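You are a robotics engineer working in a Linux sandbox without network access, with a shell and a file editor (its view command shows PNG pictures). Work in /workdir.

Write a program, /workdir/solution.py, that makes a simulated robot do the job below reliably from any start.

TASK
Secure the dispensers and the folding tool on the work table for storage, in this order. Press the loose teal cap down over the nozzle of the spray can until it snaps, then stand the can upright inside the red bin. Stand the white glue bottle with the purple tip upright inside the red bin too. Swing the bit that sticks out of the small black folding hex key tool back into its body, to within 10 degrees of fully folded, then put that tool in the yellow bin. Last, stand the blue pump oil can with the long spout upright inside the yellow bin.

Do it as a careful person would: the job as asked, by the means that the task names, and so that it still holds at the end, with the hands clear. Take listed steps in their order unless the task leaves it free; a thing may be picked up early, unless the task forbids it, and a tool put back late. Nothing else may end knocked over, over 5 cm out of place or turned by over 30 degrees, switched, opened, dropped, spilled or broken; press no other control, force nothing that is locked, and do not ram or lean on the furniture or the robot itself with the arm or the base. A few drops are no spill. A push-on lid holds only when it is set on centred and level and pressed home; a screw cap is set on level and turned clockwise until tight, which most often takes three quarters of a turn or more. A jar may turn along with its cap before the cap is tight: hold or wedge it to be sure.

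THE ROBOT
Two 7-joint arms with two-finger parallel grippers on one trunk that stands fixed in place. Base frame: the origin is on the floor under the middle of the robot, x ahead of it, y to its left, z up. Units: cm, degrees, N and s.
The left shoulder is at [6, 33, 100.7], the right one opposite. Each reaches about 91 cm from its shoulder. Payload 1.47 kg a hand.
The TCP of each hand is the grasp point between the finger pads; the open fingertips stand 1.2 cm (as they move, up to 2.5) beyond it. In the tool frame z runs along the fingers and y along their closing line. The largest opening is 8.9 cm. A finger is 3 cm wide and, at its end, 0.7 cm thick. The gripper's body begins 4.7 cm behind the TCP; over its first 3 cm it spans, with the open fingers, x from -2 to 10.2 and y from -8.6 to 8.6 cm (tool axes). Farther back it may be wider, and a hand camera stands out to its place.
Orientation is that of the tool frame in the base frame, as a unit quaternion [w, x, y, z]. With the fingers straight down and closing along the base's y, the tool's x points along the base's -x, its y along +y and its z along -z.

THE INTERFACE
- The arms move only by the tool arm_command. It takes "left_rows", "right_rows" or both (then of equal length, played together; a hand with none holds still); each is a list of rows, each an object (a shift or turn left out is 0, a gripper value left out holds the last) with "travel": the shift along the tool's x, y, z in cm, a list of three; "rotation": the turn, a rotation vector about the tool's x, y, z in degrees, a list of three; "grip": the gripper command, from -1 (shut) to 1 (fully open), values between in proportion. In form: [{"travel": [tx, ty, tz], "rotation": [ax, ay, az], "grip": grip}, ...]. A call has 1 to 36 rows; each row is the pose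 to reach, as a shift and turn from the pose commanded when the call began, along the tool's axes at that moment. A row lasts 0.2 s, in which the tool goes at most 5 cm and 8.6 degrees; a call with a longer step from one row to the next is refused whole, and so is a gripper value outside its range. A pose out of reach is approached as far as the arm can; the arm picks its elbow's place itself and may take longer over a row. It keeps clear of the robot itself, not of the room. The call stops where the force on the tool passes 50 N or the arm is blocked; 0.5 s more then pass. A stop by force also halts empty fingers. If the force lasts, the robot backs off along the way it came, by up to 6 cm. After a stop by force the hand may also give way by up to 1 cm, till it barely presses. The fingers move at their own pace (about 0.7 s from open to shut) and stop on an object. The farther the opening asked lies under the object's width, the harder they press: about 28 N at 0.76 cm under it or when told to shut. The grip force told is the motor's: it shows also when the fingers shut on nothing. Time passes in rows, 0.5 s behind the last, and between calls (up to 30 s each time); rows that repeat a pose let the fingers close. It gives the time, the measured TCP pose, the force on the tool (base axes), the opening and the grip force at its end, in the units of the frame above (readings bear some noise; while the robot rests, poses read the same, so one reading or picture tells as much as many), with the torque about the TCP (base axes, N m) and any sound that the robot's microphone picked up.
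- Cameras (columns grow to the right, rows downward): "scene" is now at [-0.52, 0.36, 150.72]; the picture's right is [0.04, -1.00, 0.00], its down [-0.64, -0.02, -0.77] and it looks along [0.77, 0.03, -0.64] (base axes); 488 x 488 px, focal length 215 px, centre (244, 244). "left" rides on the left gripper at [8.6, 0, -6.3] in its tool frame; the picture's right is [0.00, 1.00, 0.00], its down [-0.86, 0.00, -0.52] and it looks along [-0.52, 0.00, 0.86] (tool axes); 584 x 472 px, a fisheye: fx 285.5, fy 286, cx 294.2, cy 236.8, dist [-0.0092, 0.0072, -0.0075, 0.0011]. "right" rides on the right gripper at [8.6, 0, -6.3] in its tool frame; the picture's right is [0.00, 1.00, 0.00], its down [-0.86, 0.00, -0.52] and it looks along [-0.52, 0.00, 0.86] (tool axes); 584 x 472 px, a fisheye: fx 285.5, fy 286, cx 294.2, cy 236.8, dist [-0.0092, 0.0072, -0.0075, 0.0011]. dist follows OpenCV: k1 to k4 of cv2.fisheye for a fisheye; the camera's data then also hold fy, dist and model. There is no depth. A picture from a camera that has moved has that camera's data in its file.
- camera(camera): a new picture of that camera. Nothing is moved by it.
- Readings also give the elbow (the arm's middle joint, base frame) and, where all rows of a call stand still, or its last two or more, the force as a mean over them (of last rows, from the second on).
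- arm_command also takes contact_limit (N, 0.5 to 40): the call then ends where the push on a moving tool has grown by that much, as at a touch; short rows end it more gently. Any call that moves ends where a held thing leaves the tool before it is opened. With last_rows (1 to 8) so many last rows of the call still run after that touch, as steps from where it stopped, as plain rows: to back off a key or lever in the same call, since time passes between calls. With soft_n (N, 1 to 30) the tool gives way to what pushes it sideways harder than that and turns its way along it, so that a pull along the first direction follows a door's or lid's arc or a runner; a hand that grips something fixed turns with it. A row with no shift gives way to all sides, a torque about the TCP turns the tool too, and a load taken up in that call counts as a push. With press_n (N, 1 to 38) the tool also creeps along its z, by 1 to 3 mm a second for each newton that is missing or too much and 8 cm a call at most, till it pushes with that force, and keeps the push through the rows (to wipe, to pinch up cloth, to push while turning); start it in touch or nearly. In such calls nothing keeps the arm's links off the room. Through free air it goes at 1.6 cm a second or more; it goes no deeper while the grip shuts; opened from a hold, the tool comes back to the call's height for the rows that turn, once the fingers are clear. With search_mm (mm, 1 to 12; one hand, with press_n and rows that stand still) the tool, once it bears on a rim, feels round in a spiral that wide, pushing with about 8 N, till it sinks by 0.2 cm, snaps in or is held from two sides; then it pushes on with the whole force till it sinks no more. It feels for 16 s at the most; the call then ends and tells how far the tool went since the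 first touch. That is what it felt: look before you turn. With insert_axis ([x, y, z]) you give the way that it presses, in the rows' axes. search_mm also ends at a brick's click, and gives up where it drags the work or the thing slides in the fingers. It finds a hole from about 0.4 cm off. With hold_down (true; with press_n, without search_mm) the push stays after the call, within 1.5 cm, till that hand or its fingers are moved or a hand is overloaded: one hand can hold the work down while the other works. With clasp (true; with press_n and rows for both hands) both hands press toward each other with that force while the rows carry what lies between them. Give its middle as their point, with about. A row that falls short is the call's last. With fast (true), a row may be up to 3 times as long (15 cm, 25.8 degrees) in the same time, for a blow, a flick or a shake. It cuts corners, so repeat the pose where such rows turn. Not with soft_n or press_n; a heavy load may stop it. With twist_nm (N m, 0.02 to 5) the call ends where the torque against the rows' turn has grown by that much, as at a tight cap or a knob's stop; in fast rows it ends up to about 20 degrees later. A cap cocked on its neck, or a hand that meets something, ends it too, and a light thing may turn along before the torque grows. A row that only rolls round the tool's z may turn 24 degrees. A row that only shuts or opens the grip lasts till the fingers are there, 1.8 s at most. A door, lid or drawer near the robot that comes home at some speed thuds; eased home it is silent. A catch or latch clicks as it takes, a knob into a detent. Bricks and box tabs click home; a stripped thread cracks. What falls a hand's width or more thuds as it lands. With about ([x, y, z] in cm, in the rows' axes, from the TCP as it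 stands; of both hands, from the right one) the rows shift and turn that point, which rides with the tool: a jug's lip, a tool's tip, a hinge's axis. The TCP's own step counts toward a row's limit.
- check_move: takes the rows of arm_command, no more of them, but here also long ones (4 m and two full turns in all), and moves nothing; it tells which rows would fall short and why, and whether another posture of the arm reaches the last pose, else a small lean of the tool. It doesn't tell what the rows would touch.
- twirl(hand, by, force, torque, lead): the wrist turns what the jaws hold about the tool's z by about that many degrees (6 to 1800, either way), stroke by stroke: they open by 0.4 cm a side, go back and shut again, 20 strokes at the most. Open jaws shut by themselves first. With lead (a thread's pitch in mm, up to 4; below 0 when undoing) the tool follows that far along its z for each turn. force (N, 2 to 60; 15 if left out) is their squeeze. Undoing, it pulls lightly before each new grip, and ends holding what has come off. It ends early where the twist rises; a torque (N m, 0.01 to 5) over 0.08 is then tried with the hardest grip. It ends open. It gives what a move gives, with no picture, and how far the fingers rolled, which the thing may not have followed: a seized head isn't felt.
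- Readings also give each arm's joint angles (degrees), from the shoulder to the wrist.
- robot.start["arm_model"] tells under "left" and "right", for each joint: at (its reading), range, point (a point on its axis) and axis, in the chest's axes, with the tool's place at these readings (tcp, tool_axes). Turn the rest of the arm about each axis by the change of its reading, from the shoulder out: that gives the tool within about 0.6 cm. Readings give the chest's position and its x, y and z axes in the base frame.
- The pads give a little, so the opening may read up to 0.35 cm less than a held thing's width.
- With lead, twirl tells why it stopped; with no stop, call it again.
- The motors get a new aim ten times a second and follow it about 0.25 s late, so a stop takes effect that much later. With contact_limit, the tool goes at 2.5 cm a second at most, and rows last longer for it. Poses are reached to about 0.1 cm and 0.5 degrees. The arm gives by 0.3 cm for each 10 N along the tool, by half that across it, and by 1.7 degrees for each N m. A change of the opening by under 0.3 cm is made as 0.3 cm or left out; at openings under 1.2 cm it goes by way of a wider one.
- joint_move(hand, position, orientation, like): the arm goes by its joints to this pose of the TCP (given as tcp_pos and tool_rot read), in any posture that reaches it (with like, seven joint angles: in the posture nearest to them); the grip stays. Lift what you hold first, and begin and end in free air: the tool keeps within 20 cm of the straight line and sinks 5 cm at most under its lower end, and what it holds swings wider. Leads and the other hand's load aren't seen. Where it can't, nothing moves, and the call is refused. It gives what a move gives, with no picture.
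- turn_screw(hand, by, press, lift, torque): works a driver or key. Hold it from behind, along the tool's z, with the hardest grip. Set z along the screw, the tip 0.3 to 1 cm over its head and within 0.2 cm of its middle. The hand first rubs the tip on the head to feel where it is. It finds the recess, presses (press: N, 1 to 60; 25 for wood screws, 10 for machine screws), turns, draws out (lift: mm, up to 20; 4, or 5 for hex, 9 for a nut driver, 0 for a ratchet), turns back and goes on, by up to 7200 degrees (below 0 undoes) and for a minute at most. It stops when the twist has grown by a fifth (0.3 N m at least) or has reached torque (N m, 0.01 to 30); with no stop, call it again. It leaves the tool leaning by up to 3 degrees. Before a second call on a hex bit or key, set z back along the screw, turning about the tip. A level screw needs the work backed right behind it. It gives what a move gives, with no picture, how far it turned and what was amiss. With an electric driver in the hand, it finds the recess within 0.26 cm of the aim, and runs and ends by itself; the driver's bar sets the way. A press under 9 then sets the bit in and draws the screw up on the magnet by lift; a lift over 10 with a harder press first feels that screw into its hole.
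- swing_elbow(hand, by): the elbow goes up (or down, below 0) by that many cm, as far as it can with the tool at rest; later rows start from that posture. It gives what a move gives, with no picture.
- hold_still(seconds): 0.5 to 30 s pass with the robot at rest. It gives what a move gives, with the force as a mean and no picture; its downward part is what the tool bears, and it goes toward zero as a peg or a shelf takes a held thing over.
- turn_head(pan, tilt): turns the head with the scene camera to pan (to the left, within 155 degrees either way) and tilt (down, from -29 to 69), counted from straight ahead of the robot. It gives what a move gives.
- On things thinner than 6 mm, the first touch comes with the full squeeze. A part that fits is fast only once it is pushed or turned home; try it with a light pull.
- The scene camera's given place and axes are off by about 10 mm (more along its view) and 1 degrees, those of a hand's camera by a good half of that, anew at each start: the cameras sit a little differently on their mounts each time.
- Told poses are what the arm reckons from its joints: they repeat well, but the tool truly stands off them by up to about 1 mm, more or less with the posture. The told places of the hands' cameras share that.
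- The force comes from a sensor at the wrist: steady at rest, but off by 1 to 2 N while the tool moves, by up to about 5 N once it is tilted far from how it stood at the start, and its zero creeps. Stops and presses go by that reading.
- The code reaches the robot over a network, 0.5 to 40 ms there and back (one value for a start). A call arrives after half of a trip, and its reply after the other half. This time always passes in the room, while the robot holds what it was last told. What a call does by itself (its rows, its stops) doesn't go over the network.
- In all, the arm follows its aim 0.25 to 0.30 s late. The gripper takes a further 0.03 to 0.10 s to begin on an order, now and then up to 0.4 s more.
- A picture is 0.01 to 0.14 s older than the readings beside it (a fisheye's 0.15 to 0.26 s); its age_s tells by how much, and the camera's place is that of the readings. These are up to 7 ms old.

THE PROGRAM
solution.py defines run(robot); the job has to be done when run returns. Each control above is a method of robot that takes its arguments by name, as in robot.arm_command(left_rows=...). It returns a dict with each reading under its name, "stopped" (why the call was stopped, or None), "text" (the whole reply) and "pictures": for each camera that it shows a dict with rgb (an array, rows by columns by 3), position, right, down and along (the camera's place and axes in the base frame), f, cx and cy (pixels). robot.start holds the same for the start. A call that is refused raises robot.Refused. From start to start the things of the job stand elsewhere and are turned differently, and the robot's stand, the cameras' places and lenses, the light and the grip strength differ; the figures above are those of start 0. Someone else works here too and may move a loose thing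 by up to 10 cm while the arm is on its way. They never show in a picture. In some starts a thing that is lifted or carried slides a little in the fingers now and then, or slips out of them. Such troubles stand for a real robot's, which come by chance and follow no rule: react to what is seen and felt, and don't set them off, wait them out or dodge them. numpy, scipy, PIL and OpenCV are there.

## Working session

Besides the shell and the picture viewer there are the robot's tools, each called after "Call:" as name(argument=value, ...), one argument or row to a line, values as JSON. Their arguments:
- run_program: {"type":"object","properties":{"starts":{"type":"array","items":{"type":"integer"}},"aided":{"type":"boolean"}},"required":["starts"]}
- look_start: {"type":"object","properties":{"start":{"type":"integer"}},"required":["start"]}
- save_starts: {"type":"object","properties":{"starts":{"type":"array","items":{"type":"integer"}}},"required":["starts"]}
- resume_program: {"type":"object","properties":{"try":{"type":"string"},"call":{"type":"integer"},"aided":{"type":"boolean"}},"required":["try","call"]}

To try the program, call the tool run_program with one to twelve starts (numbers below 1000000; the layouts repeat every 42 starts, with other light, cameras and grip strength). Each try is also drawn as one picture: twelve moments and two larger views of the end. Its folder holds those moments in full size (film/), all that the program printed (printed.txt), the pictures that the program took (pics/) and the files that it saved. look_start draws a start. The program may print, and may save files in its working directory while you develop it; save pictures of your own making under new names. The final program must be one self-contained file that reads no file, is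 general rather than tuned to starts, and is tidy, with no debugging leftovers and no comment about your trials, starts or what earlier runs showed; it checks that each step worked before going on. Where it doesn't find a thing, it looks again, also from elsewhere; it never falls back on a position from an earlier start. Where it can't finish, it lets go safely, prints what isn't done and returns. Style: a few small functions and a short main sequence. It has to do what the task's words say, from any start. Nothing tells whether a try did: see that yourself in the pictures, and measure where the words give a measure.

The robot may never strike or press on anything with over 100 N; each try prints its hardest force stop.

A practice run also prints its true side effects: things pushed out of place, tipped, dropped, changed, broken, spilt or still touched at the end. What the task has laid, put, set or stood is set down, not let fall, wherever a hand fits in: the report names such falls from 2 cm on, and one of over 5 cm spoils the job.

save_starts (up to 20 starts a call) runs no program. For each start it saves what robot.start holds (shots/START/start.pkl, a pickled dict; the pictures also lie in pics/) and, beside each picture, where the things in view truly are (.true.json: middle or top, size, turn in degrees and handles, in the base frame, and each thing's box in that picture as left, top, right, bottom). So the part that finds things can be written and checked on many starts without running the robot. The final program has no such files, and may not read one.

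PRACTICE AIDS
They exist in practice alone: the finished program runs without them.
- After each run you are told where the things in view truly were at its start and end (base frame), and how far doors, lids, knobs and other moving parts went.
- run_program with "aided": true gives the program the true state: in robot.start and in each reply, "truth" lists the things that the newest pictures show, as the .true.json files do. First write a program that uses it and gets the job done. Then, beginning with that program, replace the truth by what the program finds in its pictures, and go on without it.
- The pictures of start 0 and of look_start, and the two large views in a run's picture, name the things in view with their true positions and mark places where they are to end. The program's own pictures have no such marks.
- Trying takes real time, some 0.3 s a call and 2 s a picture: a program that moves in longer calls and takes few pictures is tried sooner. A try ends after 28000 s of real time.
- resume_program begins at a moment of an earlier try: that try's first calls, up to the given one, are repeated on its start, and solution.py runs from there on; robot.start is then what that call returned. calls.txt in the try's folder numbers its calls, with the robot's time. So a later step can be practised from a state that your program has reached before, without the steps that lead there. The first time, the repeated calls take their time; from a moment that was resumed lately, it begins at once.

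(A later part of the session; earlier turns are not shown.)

```bash
cd /workdir; ls; wc -l src/*.py; cat dev/build.sh; cat src/a_head.py src/b_view.py
```

```text
__pycache__
dev
pics
runs
shots
solution.py
src
start0
  121 src/a_head.py
  373 src/b_view.py
   24 src/c_hand.py
   63 src/d_arm.py
   91 src/e_rig.py
  229 src/f_plan.py
  176 src/g_bench.py
  549 src/h_job.py
 1626 total
#!/bin/bash
# build.sh dev|final
cd /workdir; cat src/*.py > solution.py
[ "$1" = dev ] && { echo; echo; cat dev/log.py; } >> solution.py
python -m pyflakes solution.py 2>/dev/null; python -m py_compile solution.py && wc -l solution.py
"""Cap the spray can, fold the hex key tool and put four things away in two bins.

Lengths are in cm, angles in degrees; a pose is a 4 x 4 matrix in the base frame.
"""
import contextlib
import functools
import itertools
from collections import namedtuple

import cv2
import numpy as np
from scipy.ndimage import binary_fill_holes, gaussian_filter
from scipy.optimize import least_squares
from scipy.spatial import ConvexHull
from scipy.spatial.transform import Rotation, Slerp


class Trouble(Exception):
    """A step did not work."""


# ---------------------------------------------------------------- geometry

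def shift(x=0.0, y=0.0, z=0.0):
    pose = np.eye(4)
    pose[:3, 3] = x, y, z
    return pose


def turn(x=0.0, y=0.0, z=0.0):
    pose = np.eye(4)
    pose[:3, :3] = Rotation.from_rotvec([x, y, z], degrees=True).as_matrix()
    return pose


def place(pose, points):
    """Points given in the frame of a pose (or of a stack of poses), in the outer frame."""
    return np.asarray(points) @ np.swapaxes(pose[..., :3, :3], -1, -2) + pose[..., None, :3, 3]


def yaw_of(pose):
    return np.degrees(np.arctan2(pose[1, 0], pose[0, 0]))


def lean_of(pose):
    return np.degrees(np.arccos(np.clip(pose[..., 2, 2], -1, 1)))


def apart(a, b):
    return np.linalg.norm((a - b)[..., :3, 3], axis=-1)


def pointing(heading, tilt):
    """Fingers down, then raised by tilt toward heading, with the camera on the upper side."""
    return turn(z=heading) @ turn(y=-tilt) @ turn(x=180)


def lathe(*profile):
    """Points of a round body, from (radius, height) pairs."""
    angles = np.radians(np.arange(0, 360, 7.5))
    return np.array([(r * np.cos(a), r * np.sin(a), z) for r, z in profile for a in angles])


def tube(a, b):
    """Points of a piece of the oil can's spout."""
    ball = lathe(*((.38 * np.cos(t), .38 * np.sin(t)) for t in np.linspace(-1.5, 1.5, 7)))[::4]
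    return np.vstack([ball + a, ball + b])


def block(*levels):
    """Corners of a box, from (half length, half width, height) triples."""
    return np.array([(a * i, b * j, z) for a, b, z in levels for i in (-1, 1) for j in (-1, 1)])


# ---------------------------------------------------------------- what things look like
# A thing's frame lies in the middle of its foot. Its x points to a bin's low front, to the
# hex tool's hinge and to the oil can's handle.

WOOD_HUE = 15   # in warmer light, the warm hues are shifted back until the table has this one
HUES = {'red': (-14, 7, .55), 'wood': (7, 27, .33), 'brass': (27, 55, .3), 'yellow': (33, 55, .5),
        'teal': (155, 198, .25), 'blue': (208, 240, .28), 'purple': (255, 310, .28)}
CAP_SEAT = 13.0     # height of the cap's lower edge once it has snapped on
BIN_FLOOR = 0.4
ROUND = ('cap', 'can', 'capped can')
TARGETS = {'cap': 'can', 'capped can': 'red bin', 'glue': 'red bin', 'tool': 'yellow bin',
           'oil can': 'yellow bin'}
HINGE = np.array([3.35, 0.0, 1.1])
SPOUT = np.array([(-1, 0, 14.7), (-2, 0, 16.1), (-4, 0, 17.4), (-6, 0, 17.9), (-8, 0, 18.2),
                  (-10, 0, 18.2), (-11.8, 0, 18.2)])
BIN = [block((11.4, 7.1, 0), (11.55, 7.25, 6.6)), block((.1, 7.1, 0), (.4, 7.4, 12.5)) - [11.3, 0, 0],
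       *(block((11.4, .1, 0), (11.7, .4, 12.5)) + [0, y, 0] for y in (-7, 7))]
SHOULDER = np.vstack([lathe((1.4, 12.9)), *(lathe((2.1, 7.5), (2.1, 9.3)) + [x, 0, 0] for x in (-1.2, 1.2))])
CAP = lathe((3.28, 0), (3.2, 4.35), (3.0, 4.6))

# Convex parts, each with its colour.
OUTLINES = {
    'cap': [('teal', CAP)],
    'can': [('tin', lathe((3.3, .2), (3.3, 12.6), (2.7, 13.6), (1.6, 14.6)))],
    'capped can': [('teal', CAP + [0, 0, CAP_SEAT]), ('pale', lathe((3.3, .2), (3.3, CAP_SEAT)))],
    'glue': [('purple', lathe((1.5, 13), (1.5, 14.7), (.2, 16.8))), ('pale', SHOULDER)],
    'tool': [('grey', block((3.6, 1.95, .7), (3.6, 1.95, 1.8)))],
    'tool on edge': [('grey', block((3.7, .95, .2), (3.7, .95, 3.9)))],
    'oil can': [('blue', lathe((3.9, .2), (3.9, 7), (2, 9.3))),
                ('brass', lathe((1.95, 9.4), (1.95, 11.1))),
                ('brass', tube(*SPOUT[:2])), ('brass', tube(*SPOUT[3::2]))],
    'red bin': [('red', part) for part in BIN],
    'yellow bin': [('yellow', part) for part in BIN],
}
BANDS = {'capped can': [('teal', lathe((3.3, .6), (3.3, 1.9)))]}     # they tell which way a thing lies
# Level cuts (colour, height, half length, half width); a cut as long as it is wide is round.
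CUTS = {
    'cap': [('teal', .5, 3.2, 3.2), ('teal', 4.3, 3.2, 3.2)],
    'can': [('tin', 3, 3.2, 3.2), ('tin', 7, 3.2, 3.2), ('tin', 11, 3.2, 3.2), ('pale', 14, 2, 2)],
    'capped can': [('pale', 5, 3.2, 3.2), ('teal', 13.5, 3.2, 3.2), ('teal', 17.3, 3.2, 3.2)],
    'glue': [('purple', 13, 1.5, 1.5), ('purple', 14.6, 1.5, 1.5)],
    'tool': [('grey', 1.2, 3.8, 2), ('dark', 1.2, 3.8, 2)],
    'tool on edge': [('grey', 1, 3.8, 1.1), ('grey', 3.4, 3.8, 1.1)],
    'oil can': [('blue', 1, 3.8, 3.8), ('blue', 6.5, 3.8, 3.8)],
    'red bin': [('red', .5, 11.4, 7.1), ('red', 12, 11.7, 7.4)],
    'yellow bin': [('yellow', .5, 11.4, 7.1), ('yellow', 12, 11.7, 7.4)],
}


# ---------------------------------------------------------------- pictures

class View:
    """A picture of a hand's fisheye camera, with its colour masks."""

    def __init__(self, picture, mount, opening, load=None):
        self.picture = picture
        self.focal = np.array([picture['f'], picture['fy']])
        self.centre = np.array([picture['cx'], picture['cy']])
        axes = np.column_stack([picture[key] for key in ('right', 'down', 'along')])
        self.told = shift(*picture['position'])
        self.told[:3, :3] = Rotation.from_matrix(axes).as_matrix()
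        self.remount(mount)
        self.rgb = cv2.GaussianBlur(picture['rgb'].astype(np.float32) / 255, (0, 0), .7)
        self.seen = self.unhidden(opening, load)
        self.masks = self.colours()

    def remount(self, mount):
        """Correct the told camera pose by the mount's error (a shift and a turn)."""
        self.pose = self.told @ shift(*mount[:3]) @ turn(*mount[3:])
        self.origin = self.pose[:3, 3]

    def bend(self, angle):
        return angle * np.polyval([*self.picture['dist'][::-1], 1], angle ** 2)

    def lens(self, local):
        radius = np.hypot(local[..., 0], local[..., 1]) + 1e-9
        angle = np.minimum(np.arctan2(radius, local[..., 2]), 1.5)
        return local[..., :2] * (self.bend(angle) / radius)[..., None] * self.focal + self.centre - .5

    def project(self, points):
        return self.lens((points - self.origin) @ self.pose[:3, :3])

    def rays(self, pixels):
        flat = (pixels + .5 - self.centre) / self.focal
        radius = np.linalg.norm(flat, axis=-1, keepdims=True) + 1e-9
        angles = np.linspace(0, 1.5, 600)
        angle = np.interp(radius, self.bend(angles), angles)
        return np.concatenate([flat / radius * np.sin(angle), np.cos(angle)], -1) @ self.pose[:3, :3].T

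    def unhidden(self, opening, load):
        """Where the picture shows neither the lens's rim nor the hand or the points of its load."""
        rows, columns = self.rgb.shape[:2]
        seen = np.zeros((rows, columns), np.float32)
        cv2.circle(seen, tuple(int(c) for c in self.centre), 290, 1, -1)
        seen[int(.87 * rows):] = 0
        camera = shift(8.65, 0, -6.3) @ turn(y=-31.2) @ turn(z=90)
        for part in [*hand_parts(opening)[:6], *([] if load is None else [load])]:
            pixels = self.lens(place(np.linalg.inv(camera), part)).astype(np.int32)
            cv2.fillConvexPoly(seen, cv2.convexHull(pixels), 0)
        return cv2.erode(seen, np.ones((19, 29), np.uint8))

    def colours(self):
        hue, saturation, value = cv2.split(cv2.cvtColor(self.rgb, cv2.COLOR_RGB2HSV))
        hue = (hue + 40) % 360 - 40
        warm = hue[(hue > 7) & (hue < 27) & (saturation > .33) & (self.seen > 0)]
        hue -= (hue < 60) * np.clip(np.median(np.r_[warm, WOOD_HUE]) - WOOD_HUE, 0, 4)
        masks = {name: (hue > low) & (hue <= high) & (saturation > least) & (value > .06)
                 for name, (low, high, least) in HUES.items()}
        level, depth = (np.median(x[masks['wood']]) if masks['wood'].any() else .5 for x in (value, saturation))
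        in_bin, tint, light = (cv2.medianBlur(np.uint8(255 * x), 91) / 255
                               for x in (masks['yellow'], saturation, value))
        tinted = (in_bin > 0) & ((value < .58 * light) | (saturation < .72 * tint))
        masks['grey'] = (saturation < .33) | (value < .3 * level) | tinted
        masks['dark'] = (saturation < .42) & (value < .7 * level) | tinted & (value < light)
        masks['pale'] = (saturation < .72 * depth) & (value > .6 * level)
        masks['tin'] = masks['pale'] | masks['teal']
        return {name: mask * self.seen for name, mask in masks.items()}


def sample(image, pixels):
    pixels = pixels.astype(np.float32)
    return cv2.remap(image, pixels[..., 0], pixels[..., 1], cv2.INTER_LINEAR)


def share(views, colour, points):
    """For a 2-D array of points: in what share of the views each has this colour."""
    hits, seen = 0, .2
    for view in views:
        pixels = view.project(points)
        hits = hits + sample(view.masks[colour], pixels)
        seen = seen + sample(view.seen, pixels)
    return hits / seen


def matches(views):
    """Pairs of views with the pixels that show the same spots."""
    sift = cv2.SIFT_create(2500, contrastThreshold=.015, enable_precise_upscale=True)
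    features = []
    for view in views:
        grey = cv2.createCLAHE(3, (6, 6)).apply(cv2.cvtColor(view.picture['rgb'], cv2.COLOR_RGB2GRAY))
        keys, marks = sift.detectAndCompute(grey, view.seen.astype(np.uint8))
        features.append((view, np.array([key.pt for key in keys]), marks))
    for (a, at_a, marks_a), (b, at_b, marks_b) in itertools.combinations(features, 2):
        good = [(m.queryIdx, m.trainIdx) for m, n in cv2.BFMatcher().knnMatch(marks_a, marks_b, k=2)
                if m.distance < .75 * n.distance]
        if len(good) > 5:
            i, j = np.transpose(good)
            _, miss, far = triangulate(a, b, at_a[i], at_b[j])
            keep = (abs(miss) < 12) & (far > 12) & (far < 150)
            yield a, b, at_a[i[keep]], at_b[j[keep]]


def triangulate(a, b, pixels_a, pixels_b):
    """Where rays meet, by how many pixels they miss each other, and how far away."""
    ray_a, ray_b, base = a.rays(pixels_a), b.rays(pixels_b), b.origin - a.origin
    normal = np.cross(ray_a, ray_b)
    square = (normal ** 2).sum(1) + 1e-9
    far_a = (np.cross(base, ray_b) * normal).sum(1) / square
    far_b = (np.cross(base, ray_a) * normal).sum(1) / square
    points = (a.origin + ray_a * far_a[:, None] + b.origin + ray_b * far_b[:, None]) / 2
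    miss = normal @ base / np.sqrt(square) / np.hypot(far_a, far_b) * a.focal[0]
    return points, miss, np.minimum(far_a, far_b)


def calibrate(views):
    """The mount's error that makes one camera's views agree, and the spots they then show."""
    pairs = list(matches(views))

    def misses(mount):
        for view in views:
            view.remount(mount)
        return np.concatenate([triangulate(*pair)[1] for pair in pairs] + [mount / 2])

    mount = np.zeros(6)
    for scale in (2, .5):
        mount = least_squares(misses, mount, bounds=(-2.5, 2.5), loss='cauchy', f_scale=scale).x
    agree = abs(misses(mount)[:-6]) < 1
    return mount, np.vstack([triangulate(*pair)[0] for pair in pairs])[agree]


def table_height(points):
    counts, edges = np.histogram(points[:, 2], np.arange(40, 100, .5))
    height = edges[np.argmax(np.convolve(counts, [1, 1, 1], 'same'))] + .25
    for band in (1, .4):
        height = np.median(points[abs(points[:, 2] - height) < band, 2])
    return height


# ---------------------------------------------------------------- finding things

def stencil(length, width, yaw, cell):
    """Filters that take the mean of a cut's inside and of the rim round it."""
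    half = int((np.hypot(length, width) + 2) / cell)
    x, y = np.mgrid[-half:half + 1, -half:half + 1] * cell
    c, s = np.cos(np.radians(yaw)), np.sin(np.radians(yaw))
    along, across = abs(c * x + s * y) - length, abs(c * y - s * x) - width
    out = np.hypot(x, y) - width if length == width else np.maximum(along, across)
    inside, rim = out < 0, (out > .3) & (out < 1.8)
    ends, sides = rim & (along > across), rim & (along <= across)
    return inside / inside.sum(), (ends / ends.sum() + sides / sides.sum()) / 2


def search(name, views, height, area, taken):
    """Upright poses in an area (x from, x to, y from, y to) that suit the views, the best first."""
    cell, solid = (.8, 4) if 'bin' in name else (.4, 0)
    x, y = np.meshgrid(np.arange(*area[:2], cell), np.arange(*area[2:], cell), indexing='ij')
    cuts = [(*(share(views, tint, np.dstack([x, y, 0 * x + height + z])) for tint in (colour, 'wood')), size)
            for colour, z, *size in CUTS[name]]

    def score(yaw, own, table, size):
        inside, rim = stencil(*size, yaw, cell)
        return cv2.filter2D(own, -1, inside - rim) + solid * cv2.filter2D(own / 3 - table, -1, inside)

    yaws = np.arange(0, 180 if 'tool' in name or 'bin' in name else 1, 6)
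    scores = np.array([sum(score(yaw, *cut) for cut in cuts) for yaw in yaws])
    for pose in taken:
        scores[:, np.hypot(x - pose[0, 3], y - pose[1, 3]) < 4.5] = -np.inf
    least = scores.max() - .5 * abs(scores.max())
    for _ in range(4):
        k, i, j = np.unravel_index(np.argmax(scores), scores.shape)
        if scores[k, i, j] >= least:
            yield shift(x[i, j], y[i, j], height) @ turn(z=yaws[k])
        alike = abs((yaws - yaws[k] + 90) % 180 - 90) < 45
        scores[alike[:, None, None] & (np.hypot(x - x[i, j], y - y[i, j]) < 5)] = -np.inf


def blobs(views, colour, radius, height, area):
    """The middles of the blobs of a colour and size over an area, the plainest first."""
    points = np.moveaxis(np.mgrid[area[0]:area[1], area[2]:area[3], height + 1:height + 19], 0, -1)
    own = share(views, colour, points.reshape(len(points), -1, 3)).reshape(points.shape[:3]) ** 3
    scores = gaussian_filter(own, radius / 2) - gaussian_filter(own, radius)
    for _ in range(3):
        middle = points.reshape(-1, 3)[np.argmax(scores)]
        scores[np.linalg.norm(points - middle, axis=3) < 6] = -1
        yield middle


def scatter(points, dice, count=70):
    """Random points just under the surface of a convex part."""
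    faces = points[ConvexHull(points).simplices]
    sizes = np.linalg.norm(np.cross(faces[:, 1] - faces[:, 0], faces[:, 2] - faces[:, 0]), axis=1)
    chosen = dice.choice(faces, count, p=sizes / sizes.sum()) * dice.dirichlet([1, 1, 1], count)[..., None]
    return .95 * chosen.sum(1) + .05 * points.mean(0)


def search_fallen(name, views, height, area):
    """Leaning or lying poses in which a thing's parts cover their colours, found by random trials."""
    def score(poses):
        own = [share(views, tint, place(poses, points)).mean(1) for tint, points in parts]
        lowest = place(poses, foot)[..., 2].min(1)
        bare = share(views, 'wood', place(poses, foot)).mean(1)
        return own[0] + 1.5 * np.sqrt(own).mean(0) - bare / 3 - abs(lowest - height) / 15

    dice, (colour, first), foot = np.random.default_rng(0), OUTLINES[name][0], BULK[name][:48:3]
    parts = [(tint, scatter(points, dice)) for tint, points in OUTLINES[name] + BANDS.get(name, [])]
    for middle in 2 * list(blobs(views, colour, np.ptp(first, axis=0).mean() / 2, height, area)):
        poses, centred = shift(*middle)[None], shift(*-first.mean(0))
        for reach, swing in (.8, 150), (.9, 30), (.7, 15), (.5, 8), (.3, 4), (.2, 2):
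            steps = np.tile(np.eye(4), (3000, 1, 1))
            steps[:, :3, 3] = dice.normal(0, reach, (3000, 3))
            steps[:, :3, :3] = Rotation.from_rotvec(dice.normal(0, swing, (3000, 3)), degrees=True).as_matrix()
            poses = dice.choice(poses, 3000) @ steps
            poses = poses[np.argsort(-score(poses @ centred))[:40]]
        yield poses[0] @ centred


def contour(view, pose, points):
    """Evenly spread points of a convex part's outline, in the thing's own frame."""
    local = place(pose, points) - view.origin
    axes = np.linalg.svd(local.mean(0)[None])[2]
    flat = local @ axes.T
    corners = points[ConvexHull(flat[:, 1:] / flat[:, :1]).vertices]
    corners = np.vstack([corners, corners[:1]])
    run = np.r_[0, np.cumsum(np.linalg.norm(np.diff(corners, axis=0), axis=1))]
    return np.column_stack([np.interp(np.linspace(0, run[-1], 90, endpoint=False), run, column)
                            for column in corners.T])


def outline(view, pose, parts):
    """Points of the outline that convex parts have together, their pixels and their normals there."""
    rims = np.array([contour(view, pose, points) for points in parts])
    pixels = view.project(place(pose, rims))
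    normals = (np.roll(pixels, 1, 1) - np.roll(pixels, -1, 1))[..., ::-1] * [1, -1]
    normals /= np.linalg.norm(normals, axis=2, keepdims=True) + 1e-9
    normals *= np.sign(((pixels - pixels.mean(1, keepdims=True)) * normals).sum((1, 2), keepdims=True))
    covered = np.zeros(view.seen.shape, np.uint8)
    for polygon in pixels:
        cv2.fillPoly(covered, [polygon.round().astype(np.int32)], 1)
    outer = sample(covered, pixels + 2.5 * normals) == 0
    return rims[outer], pixels[outer], normals[outer]


def edges(view, pose, colour, parts, window):
    """Outline points, their normals in the picture and the colour's edge near each of them."""
    rim, pixels, normals = outline(view, pose, [points for tint, points in parts if tint == colour])
    steps = np.arange(-window - 3, window + 3.1, .5)
    lines = pixels[:, None] + steps[:, None] * normals[:, None]
    rgb, mask = sample(view.rgb, lines), sample(view.masks[colour], lines)
    contrast = np.linalg.norm(rgb[:, 8:-4] - rgb[:, 4:-8], axis=2)
    border = np.clip(mask[:, :-12] - mask[:, 12:], 0, 1)
    best = np.argmax(contrast * (border + .1) * np.exp(-.5 * (steps[6:-6] / window) ** 2), axis=1)
    each = np.arange(len(rim))
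    seen = sample(view.seen, lines).min(1) > .5
    keep = seen & (border[each, best] > .5)
    return rim[keep], normals[keep], lines[each, best + 6][keep], seen.sum()


def fit(parts, pose, views, free):
    """Move a pose along its free axes (0-2 shifts, 3-5 turns) onto the edges in the views.

    Gives the pose and the share of the visible outline that lies on an edge.
    """
    def moved(values):
        step = np.zeros(6)
        step[list(free)] = values
        return pose @ shift(*step[:3]) @ turn(*step[3:] * 10)

    def misses(values):
        trial = moved(values)
        return np.concatenate([((view.project(place(trial, rim)) - edge) * normals).sum(1)
                               for view, rim, normals, edge, _ in found] + [values])

    for window in (10, 6, 3, 2):
        found = [(view, *edges(view, pose, colour, parts, window)) for view in views for colour in dict(parts)]
        result = least_squares(misses, np.zeros(len(free)), loss='cauchy', f_scale=window / 3)
        pose = moved(result.x)
    return pose, (abs(result.fun[:-len(free)]) < 2).sum() / (sum(part[-1] for part in found) + 20)


def bit_sign(views, pose):
    """How plainly the views show a thin line where the tool's bit would stick out."""
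    x, y = np.mgrid[4.5:6.8:.15, -1.05:.66:.05]
    signs = []
    for view in views:
        pixels = view.project(place(pose, np.dstack([x, y, 0 * x + HINGE[2]])))
        light = np.log(sample(view.rgb, pixels) + .06)
        rise, fall = light[:, 7:-7] - light[:, :-14], light[:, 7:-7] - light[:, 14:]
        ridge = np.linalg.norm(np.minimum(abs(rise), abs(fall)) * (rise * fall > 0), axis=2)
        if sample(view.seen, pixels[:, 7:-7]).min() > .5:
            signs.append(np.median(ridge, 0).max())
    return np.mean(signs or [0])


def key_sign(views, pose, x):
    """How plainly the views show the stripes of the tool's keys across its top at x."""
    x, y = np.mgrid[x - .55:x + .55:.1, -1.3:1.31:.08]
    tops = [sample(view.rgb, view.project(place(pose, np.dstack([x, y, 0 * x + 1.7])))) for view in views]
    light = np.log(np.mean(tops, 3) + .05).mean(1)
    return np.std(light - gaussian_filter(light, (0, 5)), 1).mean()


def hollow_sign(views, pose):
    """How much less teal the middle of the cap looks than its rim, as it does upside down."""
    rings = place(pose, [lathe((1, 2.3)), lathe((2.9, 4.3))])
    middle, rim = np.mean([sample(view.rgb, view.project(rings)) @ [-1, 1, 0] for view in views], (0, 2))
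    return 1 - middle / max(rim, .01)


def front_sign(view, pose, colour):
    """How plainly a view shows a bin's front: its label from outside, its notch from inside."""
    z, y = np.meshgrid([2, 4.6, 9, 11], np.arange(-4.5, 4.6, .5), indexing='ij')
    pixels = view.project(place(pose, np.dstack([0 * y + 11.6, y, z])))
    foot, label, notch, top = sample(view.masks[colour], pixels)
    ahead = (np.linalg.inv(pose) @ view.pose)[0, 3] - 11.6
    signs = foot * notch * (1 - label) if ahead > 0 else label * (1 - notch) * (1 - top)
    return (signs * sample(view.seen, pixels).min(0)).mean() * min(abs(ahead) / 15, 1)


def facing(name, pose, views):
    """How well the views agree with the way that a thing is turned."""
    if 'tool' in name:
        return bit_sign(views, pose) + key_sign(views, pose, -2.6) + key_sign(views, pose, -1)
    if name == 'oil can':
        return share(views, 'brass', place(pose, np.linspace(SPOUT[:-1], SPOUT[1:], 4))).mean()
    if name == 'glue':
        ends, sides = share(views, 'pale', place(pose, [block((2.7, .7, 9.3)), block((.7, 2.7, 9.3))]))
        return (ends - sides).mean()
    return np.mean([front_sign(view, pose, name.split()[0]) for view in views])


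def rolled(name, pose, views):
    """A pose turned about its own axis to where it suits the views best."""
    return max((pose @ turn(z=yaw) for yaw in range(0, 360, 2)), key=lambda trial: facing(name, trial, views))


def recognise(name, views, height, area, taken, expected=None):
    """A thing's pose in the views, and the share of its outline that they show there."""
    def kept(pose):
        return 0 if expected is None else .05 * (angle(pose, expected) < 45) + .1 * (apart(pose, expected) < 2)

    def best(guesses):
        fits = [fit(OUTLINES[name], guess, views, free) for guess in guesses]
        return max(fits, key=lambda found: found[1] + kept(found[0]))

    free = (0, 1) if name in ROUND else (0, 1, 3, 4, 5) if name == 'oil can' else (0, 1, 5)
    guesses = list(search(name, views, height, area, taken))
    if name in ('oil can', 'glue'):
        guesses = [rolled(name, fit(OUTLINES[name][:1], guesses[0], views, (0, 1))[0], views)]
    pose, quality = best(guesses + [expected] * (expected is not None))
    if 'bin' in name:
        pose, quality = best(pose @ shift(x) @ turn(z=yaw) for x in (0, -2.5, 2.5) for yaw in (0, 180))
    if name not in (*ROUND, 'oil can'):
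        pose = max(pose, pose @ turn(z=180), key=lambda p: facing(name, p, views) + kept(p))
    return pose, quality


def recognise_fallen(name, views, height, area):
    """The same for a thing that may lean or lie."""
    if name == 'tool':
        pose, quality = recognise('tool on edge', views, height, area, [])
        return pose @ shift(0, 1.1, 2.05) @ turn(x=90), quality
    free, fits = range(5 if name in ROUND else 6), []
    for guess in search_fallen(name, views, height, area):
        fits.append(fit(OUTLINES[name], guess, views, free))
        if name == 'oil can':
            guess = rolled(name, fit(OUTLINES[name][:2], guess, views, range(5))[0], views)
        else:
            guess = fits[-1][0]
        fits.append(fit(OUTLINES[name], guess, views, free))
    return max(fits, key=lambda found: found[1])
```

```bash
cd /workdir; cat src/h_job.py
```

```text
# ---------------------------------------------------------------- picking and placing

class Lost(Trouble):
    """A thing is not where it should be, on the table or in the fingers."""


def spare_spots(bench, name, hand, grasp, yaws=range(0, 360, 30)):
    """Poses on the free table, away from its edge and where either hand can take a thing over."""
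    x, y = (bench.free - [bench.area[0] + 17, 10]).T
    costs = np.hypot(np.maximum(x / 8, -x / 3), y / 15)
    feet = np.array([[[x, y, bench.height + 1]] for x, y in bench.free])
    best = np.argsort(costs + 9 * (room(feet, bench.without(name), bench.wall) < 3))[:40]
    return options((shift(*bench.free[k], bench.height) @ turn(z=yaw), costs[k]) for k in best for yaw in yaws)


def side_spots(bench, name, hand, grasp):
    """Spare spots for the cap on its side, on which it cannot roll toward the table's edge."""
    spots, costs = spare_spots(bench, name, hand, grasp, (-20, 0, 20, 160, 180, 200))
    return spots @ shift(-2.3, 0, 3.3) @ turn(y=90), costs


def homes(bench, name, hand, grasp):
    return slots(name, bench.things[TARGETS[name]])


def hover_of(name):
    return HOVER if name == 'cap' else OVER_BIN


def goals(bench, name, hand, grasp, spots):
    """Rated poses of a hand that puts a thing on one of a kind of spots."""
    around = bench.without(name, 'can') if spots is homes else bench.without(name)
    skin = skin_of(name, grasp, grasp.width + 1)
    return rate(bench, hand, spots(bench, name, hand, grasp), grasp, skin, around, hover_of(name))


def best_goal(bench, hand, spots):
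    """The pose in which a hand had best put its load down, or None."""
    move = best_move(options([(hand.pose, 0)]), goals(bench, hand.load[0], hand, hand.load[1], spots))
    return move and move[2]


def best_of(plans):
    """Of plans that begin with their merit, the rest of the best one; None if none will do."""
    merit, *rest = max(plans, key=lambda found: found[0], default=[-np.inf])
    return rest if merit > -np.inf else None


def plan(bench, name, spots, grasps=None):
    """The hand, the grasp and the hand's pose with which a thing can be taken to a spot, or None."""
    plans = []
    for hand, grasp in itertools.product(bench.hands, grasps or GRASPS[name]):
        poses, merits = rate(bench, hand, stances(name, bench.things[name]), grasp, hand_points(grasp.width + 2),
                             bench.without(name))
        merits -= sum(3 * (apart(poses, pose) < 2) * (angle(poses, pose) < 14) for pose in bench.blocked)
        if len(poses) and (move := best_move((poses, merits), goals(bench, name, hand, grasp, spots))):
            plans.append((move[0], hand, grasp, move[1]))
    return best_of(plans)


def withdraw(bench, hand, pose, rise=HOVER):
    """Take a hand straight up from a pose and on to where it is over everything."""
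    hover = shift(z=rise) @ pose
    hand.glide(hover, *column(hand.arm, hover, max(bench.height + CLEAR, hover[2, 3])), step=3)


def come_over(bench, hand, name, pose, opening):
    """Bring an empty hand from above to hover over a pose, and see that the thing is still there."""
    def stays(now):
        return now is not None and apart(was, now) < 1.8 and angle(was, now) < 12

    was, hover = bench.things[name], shift(z=HOVER) @ pose
    way = column(hand.arm, hover, bench.height + CLEAR)[::-1]
    for sure in lean_of(was) > FALLEN, True:
        bench.park(bench.other(hand))
        hand.swing(way[0])
        hand.grip(opening)
        stopped = hand.glide(*way, hover, step=2.5)
        if not stopped and (sure or stays(bench.spot(name, [hand.look()], 12))):
            return
        withdraw(bench, hand, pose)
        bench.locate(name)
        if stopped or not stays(bench.things[name]):
            raise Lost(f'the {name} is not where it was seen')


def height_of(bench, hand):
    """How high over the table a hand holds its load."""
    return place(hand.pose @ np.linalg.inv(hand.load[1].pose), BULK[hand.load[0]])[:, 2].min() - bench.height


def let_go(bench, hand, rise=HOVER, backward=False):
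    """Open the fingers, draw them back along themselves if asked to, and go up."""
    name, grasp = hand.load
    bench.things[name] = upright(name, hand.pose @ np.linalg.inv(grasp.pose))
    bench.things[name][2, 3] = bench.floor(name)
    hand.grip(max(hand.opening, grasp.width) + 1)
    hand.load = None
    if backward:
        hand.glide(hand.pose @ BACK, step=1.5)
    withdraw(bench, hand, hand.pose, rise)


def check_hold(bench, hand, stopped=None):
    """Make sure that the load is in the fingers; where it has slid, put it down if the table is near."""
    name, grasp = hand.load
    if stopped or abs(hand.opening - grasp.width) > .6:
        hand.rest()
        hand.sag = 3
        if hand.opening < .5 or height_of(bench, hand) < 5:
            if hand.opening >= .5:
                hand.glide(shift(z=-height_of(bench, hand)) @ hand.pose, step=.3, contact_limit=3)
            let_go(bench, hand)
            raise Lost(f'the {name} is not in the fingers')


def grab(bench, name, hand, grasp, *way):
    """Come down round a thing along a way and shut the fingers."""
    come_over(bench, hand, name, way[0], grasp.width + 2)
    if hand.glide(*way, step=1, contact_limit=5):
        bench.blocked.append(way[-1])
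        withdraw(bench, hand, way[0])
        raise Lost(f'something is in the way to the {name}')
    hand.grip(0)
    hand.load, hand.sag = (name, grasp), 0


def pick(bench, name, hand, grasp, pose):
    """Grip a thing and see that it comes along."""
    grab(bench, name, hand, grasp, pose)
    check_hold(bench, hand)
    check_hold(bench, hand, hand.glide(shift(z=LOW) @ pose, step=1))


def plan_righting(bench, name):
    """The hand, the grasp and the hand's way with which a fallen thing is best stood up, or None."""
    def worst(hand, poses, width):
        """For each row of poses, the merit of its worst."""
        flat, skin = poses.reshape(-1, 4, 4), hand_points(width + 1.2)
        merits = merits_of(bench, hand, shift(z=-.25) @ flat, skin, around, (0,)) - flat[:, 2, 2]
        return merits.reshape(poses.shape[:2]).min(1)

    pose, around, starts, plans = bench.things[name], bench.without(name), [], []
    ways, costs = options(rightings(name, pose, bench.floor(name)))
    gaps, inset = room(place(ways[:, 2:], BULK[name]), around, bench.wall), ways[:, -1, 0, 3] - bench.area[0]
    costs += 2 * np.maximum(1.5 - gaps, 0).mean(1) + np.maximum(9 - inset, 0) / 3 + 9 * (inset < 4)
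    ways, costs = (x[np.argsort(costs + 9 * (gaps[:, -1] < .3))[:50]] for x in (ways, costs))
    for hand, (rank, (neck, width)) in itertools.product(bench.hands, enumerate(NECKS[name])):
        grasps, extra = neck_grasps(name, pose, neck, width)
        first = pose @ grasps[:, 0]
        merits = worst(hand, np.stack([first, first @ BACK, shift(z=HOVER) @ first @ BACK], 1), width)
        starts += [(merit, hand, grasp, width) for merit, grasp in zip(merits - extra - rank / 2, grasps)]
    for merit, hand, grasp, width in sorted(starts, key=lambda found: -found[0])[:50]:
        poses = ways @ spread(grasp, 4)[[0, 1, 2, 3, 3, 3, 3]]
        merits = merit + worst(hand, np.concatenate([poses, poses[:, -1:] @ BACK], 1), width) - costs
        plans.append((merits.max(), hand, Grasp(grasp[1], width, 0), poses[np.argmax(merits)]))
    return best_of(plans)


def stand_up(bench, name, hand, grasp, way):
    """Raise a fallen thing by its neck, lightly held at first, and let go once it rests upright."""
    grab(bench, name, hand, grasp, way[0] @ BACK, way[0])
    for opening, part in (hand.opening - .2, way[1:4]), (0, way[4:]):
        hand.grip(opening)
        if hand.opening < .5 or hand.glide(*part, step=2, contact_limit=20):
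            break
    else:
        hand.rest()
        hand.glide(shift(z=-5) @ hand.pose, step=.3, contact_limit=3)
    let_go(bench, hand, backward=True)


def way_to(bench, hand, goal):
    """The rows to a goal that keep the load lowest and farthest from the table's edge."""
    def risk(rows):
        feet = (rows @ np.linalg.inv(grasp.pose))[:, :3, 3] - [bench.area[0], 0, bench.height]
        fall = np.clip((feet[:, 2] - 3) / 8, .15, 1) * np.clip(3 - feet[:, 0] / 7, 1, 3) + 3 * (feet[:, 0] < 3)
        return fall.sum() + 10 * np.clip(1 - hand.arm.solve(rows)[1] / 4, 0, 3).sum()

    name, grasp = hand.load
    skin, skyline = skin_of(name, grasp, grasp.width), bench.skyline(name) + hand.sag
    direct, swell = arc(hand.arm, hand.pose, goal), np.minimum(3 - abs(np.linspace(-3, 3, 50)), 1)
    return min((low_way(np.array([shift(bulge * part) for part in swell]) @ direct, skin, skyline)
                for bulge in range(-8, 25, 4)), key=risk)


def carry(bench, hand, goal):
    for _ in range(3):
        target = shift(z=hand.sag) @ goal
        stopped = apart(hand.pose, target) > .5 and hand.follow(way_to(bench, hand, target))
        check_hold(bench, hand, stopped)
        if not stopped:
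            return
    raise Trouble(f'the arm is stopped while it carries the {hand.load[0]}')


def set_down(bench, hand, pose, rise, slack):
    """Bring the load to a pose and let go once it rests; gives False if it does not, or too high."""
    carry(bench, hand, shift(z=LOW) @ pose)
    touched = hand.glide(shift(z=-1.5) @ pose, step=.3, contact_limit=3)
    check_hold(bench, hand)
    if touched and hand.pose[2, 3] - pose[2, 3] < slack + hand.sag:
        let_go(bench, hand, rise)
        return True
    hand.glide(shift(z=rise) @ pose, step=2)
    return False


def put_aside(bench, hand, spots=spare_spots):
    """Put the load on a spare spot."""
    for _ in range(4):
        goal = best_goal(bench, hand, spots)
        if goal is None:
            break
        if set_down(bench, hand, goal, HOVER, slack=3):
            return
        bench.free = bench.free[np.linalg.norm(bench.free - goal[:2, 3], axis=1) > 8]
    raise Trouble(f'there is no place to put the {hand.load[0]} down')


def target_stays(bench, hand, hover):
    """Look past the load at its target, if need be also from over it, and take down its place."""
    name, grasp = hand.load
    target, views = TARGETS[name], []
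    back = shift(*-10 * np.cross(hover[:3, 1], [0, 0, -1]) + [0, 0, 5]) @ hover
    for pose in hand.pose, hover, back:
        carry(bench, hand, pose)
        views.append(hand.look(place(np.linalg.inv(grasp.pose), BULK[name])))
        now = bench.spot(target, views, 13)
        if now is not None and apart(bench.things[target], now) < .9:
            return True
    if now is not None:
        bench.note(target, now)
    return False


def put_home(bench, hand):
    """Take the load to its target, following that if it has been moved; gives whether it worked."""
    name = hand.load[0]
    rise = hover_of(name)
    for _ in range(3):
        goal = best_goal(bench, hand, homes)
        if goal is not None and target_stays(bench, hand, shift(z=rise) @ goal):
            return set_down(bench, hand, goal, rise, slack=1.2 if name == 'cap' else 3)
    return False


def relocate(bench, name, spots=spare_spots):
    """Take a thing to one of a kind of spots; gives False if no hand can."""
    if found := plan(bench, name, spots):
        pick(bench, name, *found)
        put_aside(bench, found[0], spots)
    return bool(found)


def make_room(bench, name):
    """Move a small thing that stands near this one, and is not stowed yet, out of the way."""
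    bench.free = bench.free[np.linalg.norm(bench.free - bench.things[name][:2, 3], axis=1) > NEAR]
    for other in sorted(bench.without(name), key=lambda other: apart(bench.things[other], bench.things[name])):
        if other in GRASPS and not bench.stowed(other) and apart(bench.things[other], bench.things[name]) < NEAR:
            bench.locate(other)
            if relocate(bench, other):
                return
    raise Trouble(f'no hand can get at the {name}')


def plan_dragging(bench, name):
    """The hand, its pose and the pull that take a lying thing to open table, or None.

    The tool on its edge is pulled across its length, so that it tips over; a round thing is pulled
    along it, so that it does not roll away.
    """
    pose, around, plans = bench.things[name], bench.without(name), []
    body = place(pose, BULK[name])
    middle = body.mean(0)
    foot = shift(*middle[:2]) @ turn(z=yaw_of(pose) + 90 if name == 'tool' else yaw_of(leaning(pose)))
    top = min(body[:, 2].max(), middle[2] + 4)
    flat = name == 'glue' or lean_of(pose) < FALLEN
    bearings = range(0, 360, 30) if flat else (-30, 0, 30, 150, 180, 210)
    for hand, bearing, length in itertools.product(bench.hands, bearings, (4, 7)):
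        frame = foot @ turn(z=bearing)
        pull = shift(*frame[:3, 0] * length)
        poses, costs = options((frame @ shift(off) @ turn(z=yaw) @ press_at(top, tilt).pose, off)
                               for yaw in range(0, 360, 30) for off, tilt in ((.6, 15), (.6, 30), (1.3, 45)))
        merits = np.min([merits_of(bench, hand, ends, hand_points(0), around, (HOVER, 0))
                         for ends in (poses, pull @ poses)], 0) - costs
        if merits.max() > -np.inf and room(place(pull, body), around, bench.wall) > .5:
            ring = place(pull @ foot, lathe((6 if name == 'tool' else 11, bench.height + 1)))
            merit = merits.max() + 3 * room(ring[:, None], around, bench.wall).mean() + length / 4
            merit -= np.linalg.norm(bench.free - ring.mean(0)[:2], axis=1).min() / 3
            merit -= max(bench.area[0] + 12 - ring[:, 0].mean(), 0)
            merit -= 2 * shortfall(pull[None], body, bench.height + bench.clutter)[0]
            plans.append((merit, hand, poses[np.argmax(merits)], pull))
    return best_of(plans)


def drag(bench, name, hand, pose, pull):
    """Draw a thing along with the shut fingertips on its top."""
    come_over(bench, hand, name, pose, 0)
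    if hand.glide(shift(z=-1.5) @ pose, step=.3, contact_limit=3):
        hand.glide(pull @ hand.pose, step=.3, press_n=4)
        bench.things[name] = pull @ bench.things[name]
    withdraw(bench, hand, hand.pose)


def liftable(bench, name):
    return name == 'cap' or lean_of(bench.things[name]) < 25


def rearrange(bench, name):
    """Bring a thing that no hand can take where it has to go into a better state or place."""
    lean = lean_of(bench.things[name])
    if liftable(bench, name) and relocate(bench, name):
        return
    if found := name in NECKS and lean > FALLEN and plan_righting(bench, name):
        stand_up(bench, name, *found)
    elif found := (name == 'tool' or name in NECKS and lean > 65) and plan_dragging(bench, name):
        drag(bench, name, *found)
    else:
        make_room(bench, name)


def move(bench, name):
    """Take a thing to its home, or do what has to come before that; gives whether it is home."""
    if found := liftable(bench, name) and plan(bench, name, homes):
        pick(bench, name, *found)
        if put_home(bench, found[0]):
            return True
        put_aside(bench, found[0])
    else:
        rearrange(bench, name)
    return False


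# ---------------------------------------------------------------- the steps of the job

def come_to_cap(bench, grasps, yaws, opening):
    """Hover over the cap on the can; gives the hand and the pose to go down to."""
    choices = options((bench.things['capped can'] @ turn(z=yaw), 0) for yaw in yaws)
    plans = [(merit, hand, pose) for hand, grasp in itertools.product(bench.hands, grasps)
             for pose, merit in zip(*rate(bench, hand, choices, grasp, hand_points(opening),
                                          bench.without('capped can')))]
    if not plans:
        raise Trouble('no hand can get at the cap')
    hand, pose = best_of(plans)
    come_over(bench, hand, 'capped can', pose, opening)
    return hand, pose


def press_cap(bench):
    """Press on the cap with shut fingers, and harder if no snap has been heard."""
    hand, pose = come_to_cap(bench, PRESSES, range(0, 360, 15), 0)
    hand.glide(shift(z=2) @ pose)
    hand.glide(shift(z=-3) @ pose, step=.15, contact_limit=18)
    if not bench.heard('snap'):
        hand.glide(shift(z=-3) @ pose, step=.15, contact_limit=20)
    withdraw(bench, hand, pose)


def centre_cap(bench, heading):
    """Line the cap up with the can by closing the fingers lightly on both."""
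    yaws = [heading + side + yaw for side in (0, 180) for yaw in range(-30, 31, 15)]
    hand, pose = come_to_cap(bench, GRASPS['capped can'], yaws, 8.8)
    if not hand.glide(pose, step=1, contact_limit=5):
        hand.grip(6)
        hand.grip(8.8)
    withdraw(bench, hand, pose)


def fetch_cap(bench):
    """Bring the cap to the can; one that is upside down is first laid on its side."""
    views, pose = bench.locate('cap'), bench.things['cap']
    if lean_of(pose) > FALLEN or hollow_sign(views, pose) < .25:
        move(bench, 'cap')
    elif not relocate(bench, 'cap', side_spots):
        rearrange(bench, 'cap')


def cap_is_on(bench):
    """Look whether the cap is on the can, and take the two down as one thing or as two."""
    if 'capped can' in bench.things:
        bench.things['can'] = bench.things['cap'] = bench.things.pop('capped can')
    views = bench.locate('can')
    if share(views, 'teal', place(bench.things['can'], [lathe((2, 15), (2, 17))])).mean() > .6:
        del bench.things['cap']
        bench.things['capped can'] = bench.things.pop('can')
    return 'capped can' in bench.things


def cap_can(bench):
    """Set the cap on the can and press it until it snaps."""
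    presses = 0
    for _ in range(16):
        with contextlib.suppress(Lost):
            if not cap_is_on(bench):
                fetch_cap(bench)
                continue
            if presses:
                centre_cap(bench, 90 * presses + 45)
            press_cap(bench)
            if bench.heard('snap'):
                return
            presses += 1
    raise Trouble('the cap could not be snapped on the can')


# The shut fingertips of the pushing hand, in the tool's frame: they come over the bit, push it
# down and round the hinge, and end under the body.
SWEEP = np.array([shift(*HINGE) @ shift(ahead, 0, up) @ turn(y=-55) @ shift(z=-finger_reach(0)) for ahead, up in (
    (13, 1), (7, 4.2), (3.2, 4.2), (3.2, 0), (2.9, -1.3), (2.3, -2.3), (1.2, -3), (-1, -3.2), (-3.2, -3))])
FOLDED = 1.8    # how far the fingertips rise from there to a bit that is all the way in
BIT_SEEN, KEYS_SEEN = .17, .21


def upper_side(upturned):
    """The tool's own frame in that of the tool as it lies."""
    return shift(z=HINGE[2]) @ turn(x=180 * upturned) @ shift(z=-HINGE[2])


def tipped_up(bench, holder, grasp, spots, upturned):
    """Over each spot, the lowest pose of the tool, nose up, in which it can be folded; and its cost."""
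    pushes, pusher = upper_side(upturned) @ SWEEP[[0, 2, 5, -1]], bench.other(holder)
    skin = np.vstack([BULK['tool'], place(grasp.pose, hand_points(4.1)[::5]), *place(pushes, hand_points(0)[::5])])
    skyline, frames, costs = bench.skyline('tool') - LOW + 1, [], []
    for pitch in (0, 20, 40) if upturned else (45, 57, 68):
        poses = spots @ turn(y=-pitch)
        poses[:, 2, 3] += shortfall(poses, skin, skyline)
        margins = np.min([holder.arm.solve(poses @ grasp.pose)[1], pusher.arm.solve(poses @ pushes[-1])[1],
                          pusher.arm.solve(shift(z=ABOVE) @ poses @ pushes[0])[1]], 0)
        frames.append(poses)
        costs.append((poses[:, 2, 3] - bench.height) / 3 + np.maximum(10 - margins, 0))
    return np.array(frames)[np.argmin(costs, 0), range(len(spots))], np.min(costs, 0)


def folding_spots(bench, name, hand, grasp, upturned):
    """Spare spots on which the tool's hinge points toward the other hand, and it can be folded."""
    spots, costs = spare_spots(bench, name, hand, grasp, np.arange(-30, 31, 15) - 90 * hand.arm.sign)
    costs += tipped_up(bench, hand, TAIL_GRASPS[0] if upturned else grasp, spots, upturned)[1]
    return spots, np.where(costs < 25, costs, np.inf)


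def sweep(pusher, frame):
    """Swing the bit round and press it in; gives whether it went in all the way."""
    way = frame @ SWEEP
    if pusher.glide(*way[1:], step=.7, contact_limit=8):
        pusher.glide(*way[max(np.argmin(apart(way, pusher.pose)) - 1, 0)::-1], step=1)
        return False
    pusher.glide(frame @ shift(z=3) @ SWEEP[-1], step=.2, contact_limit=4)
    depth = apart(way[-1], pusher.pose)
    pusher.glide(way[-1], way[-1] @ BACK, way[0], step=2)
    return abs(depth - FOLDED) < .45


def fold(bench, holder, spot, upturned):
    """Tip the tool up over a spot and fold it with the other hand; gives whether the bit is felt to be in."""
    pusher, grasp = bench.other(holder), holder.load[1]
    tipped = tipped_up(bench, holder, grasp, spot[None] @ np.linalg.inv(grasp.pose), upturned)[0][0]
    ready = tipped @ upper_side(upturned) @ SWEEP[0]
    carry(bench, holder, shift(z=LOW) @ spot)
    pusher.grip(0)
    carry(bench, holder, tipped @ grasp.pose)
    stopped = pusher.swing(shift(z=ABOVE) @ ready) or pusher.glide(ready, step=2, contact_limit=8)
    folded = not stopped and sweep(pusher, tipped @ upper_side(upturned))
    pusher.glide(shift(z=ABOVE) @ ready)
    bench.park(pusher)
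    check_hold(bench, holder)
    return folded


def fold_tool(bench, upturned):
    """Fold the tool and put it down, or do what has to come before that; gives whether it is folded."""
    flat, spots = lean_of(bench.things['tool']) < FALLEN, functools.partial(folding_spots, upturned=upturned)
    if found := flat and plan(bench, 'tool', spots, TAIL_GRASPS if upturned else None):
        pick(bench, 'tool', *found)
        folded = fold(bench, found[0], best_goal(bench, found[0], spots), upturned)
        put_aside(bench, found[0])
        return folded
    if not (flat and upturned and relocate(bench, 'tool', spots)):
        rearrange(bench, 'tool')
    return False


def is_home(bench, name):
    return bench.inside(name, TARGETS[name]) and lean_of(bench.things[name]) < FALLEN


def stow_tool(bench):
    """Fold the tool and set it down in its bin; it is folded anew after a fall, unless on its back."""
    folded = shaken = placed = False
    for _ in range(30):
        bench.locate('yellow bin')
        views, pose = bench.locate('tool'), bench.things['tool']
        upturned = key_sign(views, pose, -1) > KEYS_SEEN
        folded = folded and (upturned or not shaken) and bit_sign(views, pose) < BIT_SEEN
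        if folded and placed and is_home(bench, 'tool'):
            return
        try:
            placed = folded and move(bench, 'tool')
            folded, shaken = folded or fold_tool(bench, upturned), False
        except Lost:
            placed, shaken = False, True
    raise Trouble('the tool could not be folded and put in the yellow bin')


def stow(bench, name):
    """Set a thing down in its bin, and again until it is seen to stand there."""
    for _ in range(15):
        bench.locate(TARGETS[name])
        bench.locate(name)
        with contextlib.suppress(Lost):
            if move(bench, name) and bench.locate(name) and is_home(bench, name):
                return
    raise Trouble(f'the {name} could not be put in the {TARGETS[name]}')


def stow_glue(bench):
    """Stow the glue, and see that the can beside it has stayed upright."""
    stow(bench, 'glue')
    bench.locate('capped can')
    if not is_home(bench, 'capped can'):
        stow(bench, 'capped can')


def clear_hands(bench):
    """Set down whatever is still held, and take the hands away."""
    for hand in bench.hands:
        with contextlib.suppress(Trouble, hand.robot.Refused):
            if hand.load:
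                put_aside(bench, hand)
            bench.park(hand)


def run(robot):
    bench = Bench(robot)
    steps = [('finding the things', Bench.survey),
             ('capping the spray can', cap_can),
             ('standing the can in the red bin', lambda bench: stow(bench, 'capped can')),
             ('standing the glue in the red bin', stow_glue),
             ('folding the tool and putting it in the yellow bin', stow_tool),
             ('standing the oil can in the yellow bin', lambda bench: stow(bench, 'oil can'))]
    for done, (_, step) in enumerate(steps):
        try:
            step(bench)
        except (Trouble, robot.Refused) as trouble:
            print(f'Stopped: {trouble}. Not done:', '; '.join(what for what, _ in steps[done:]))
            break
    clear_hands(bench)
```

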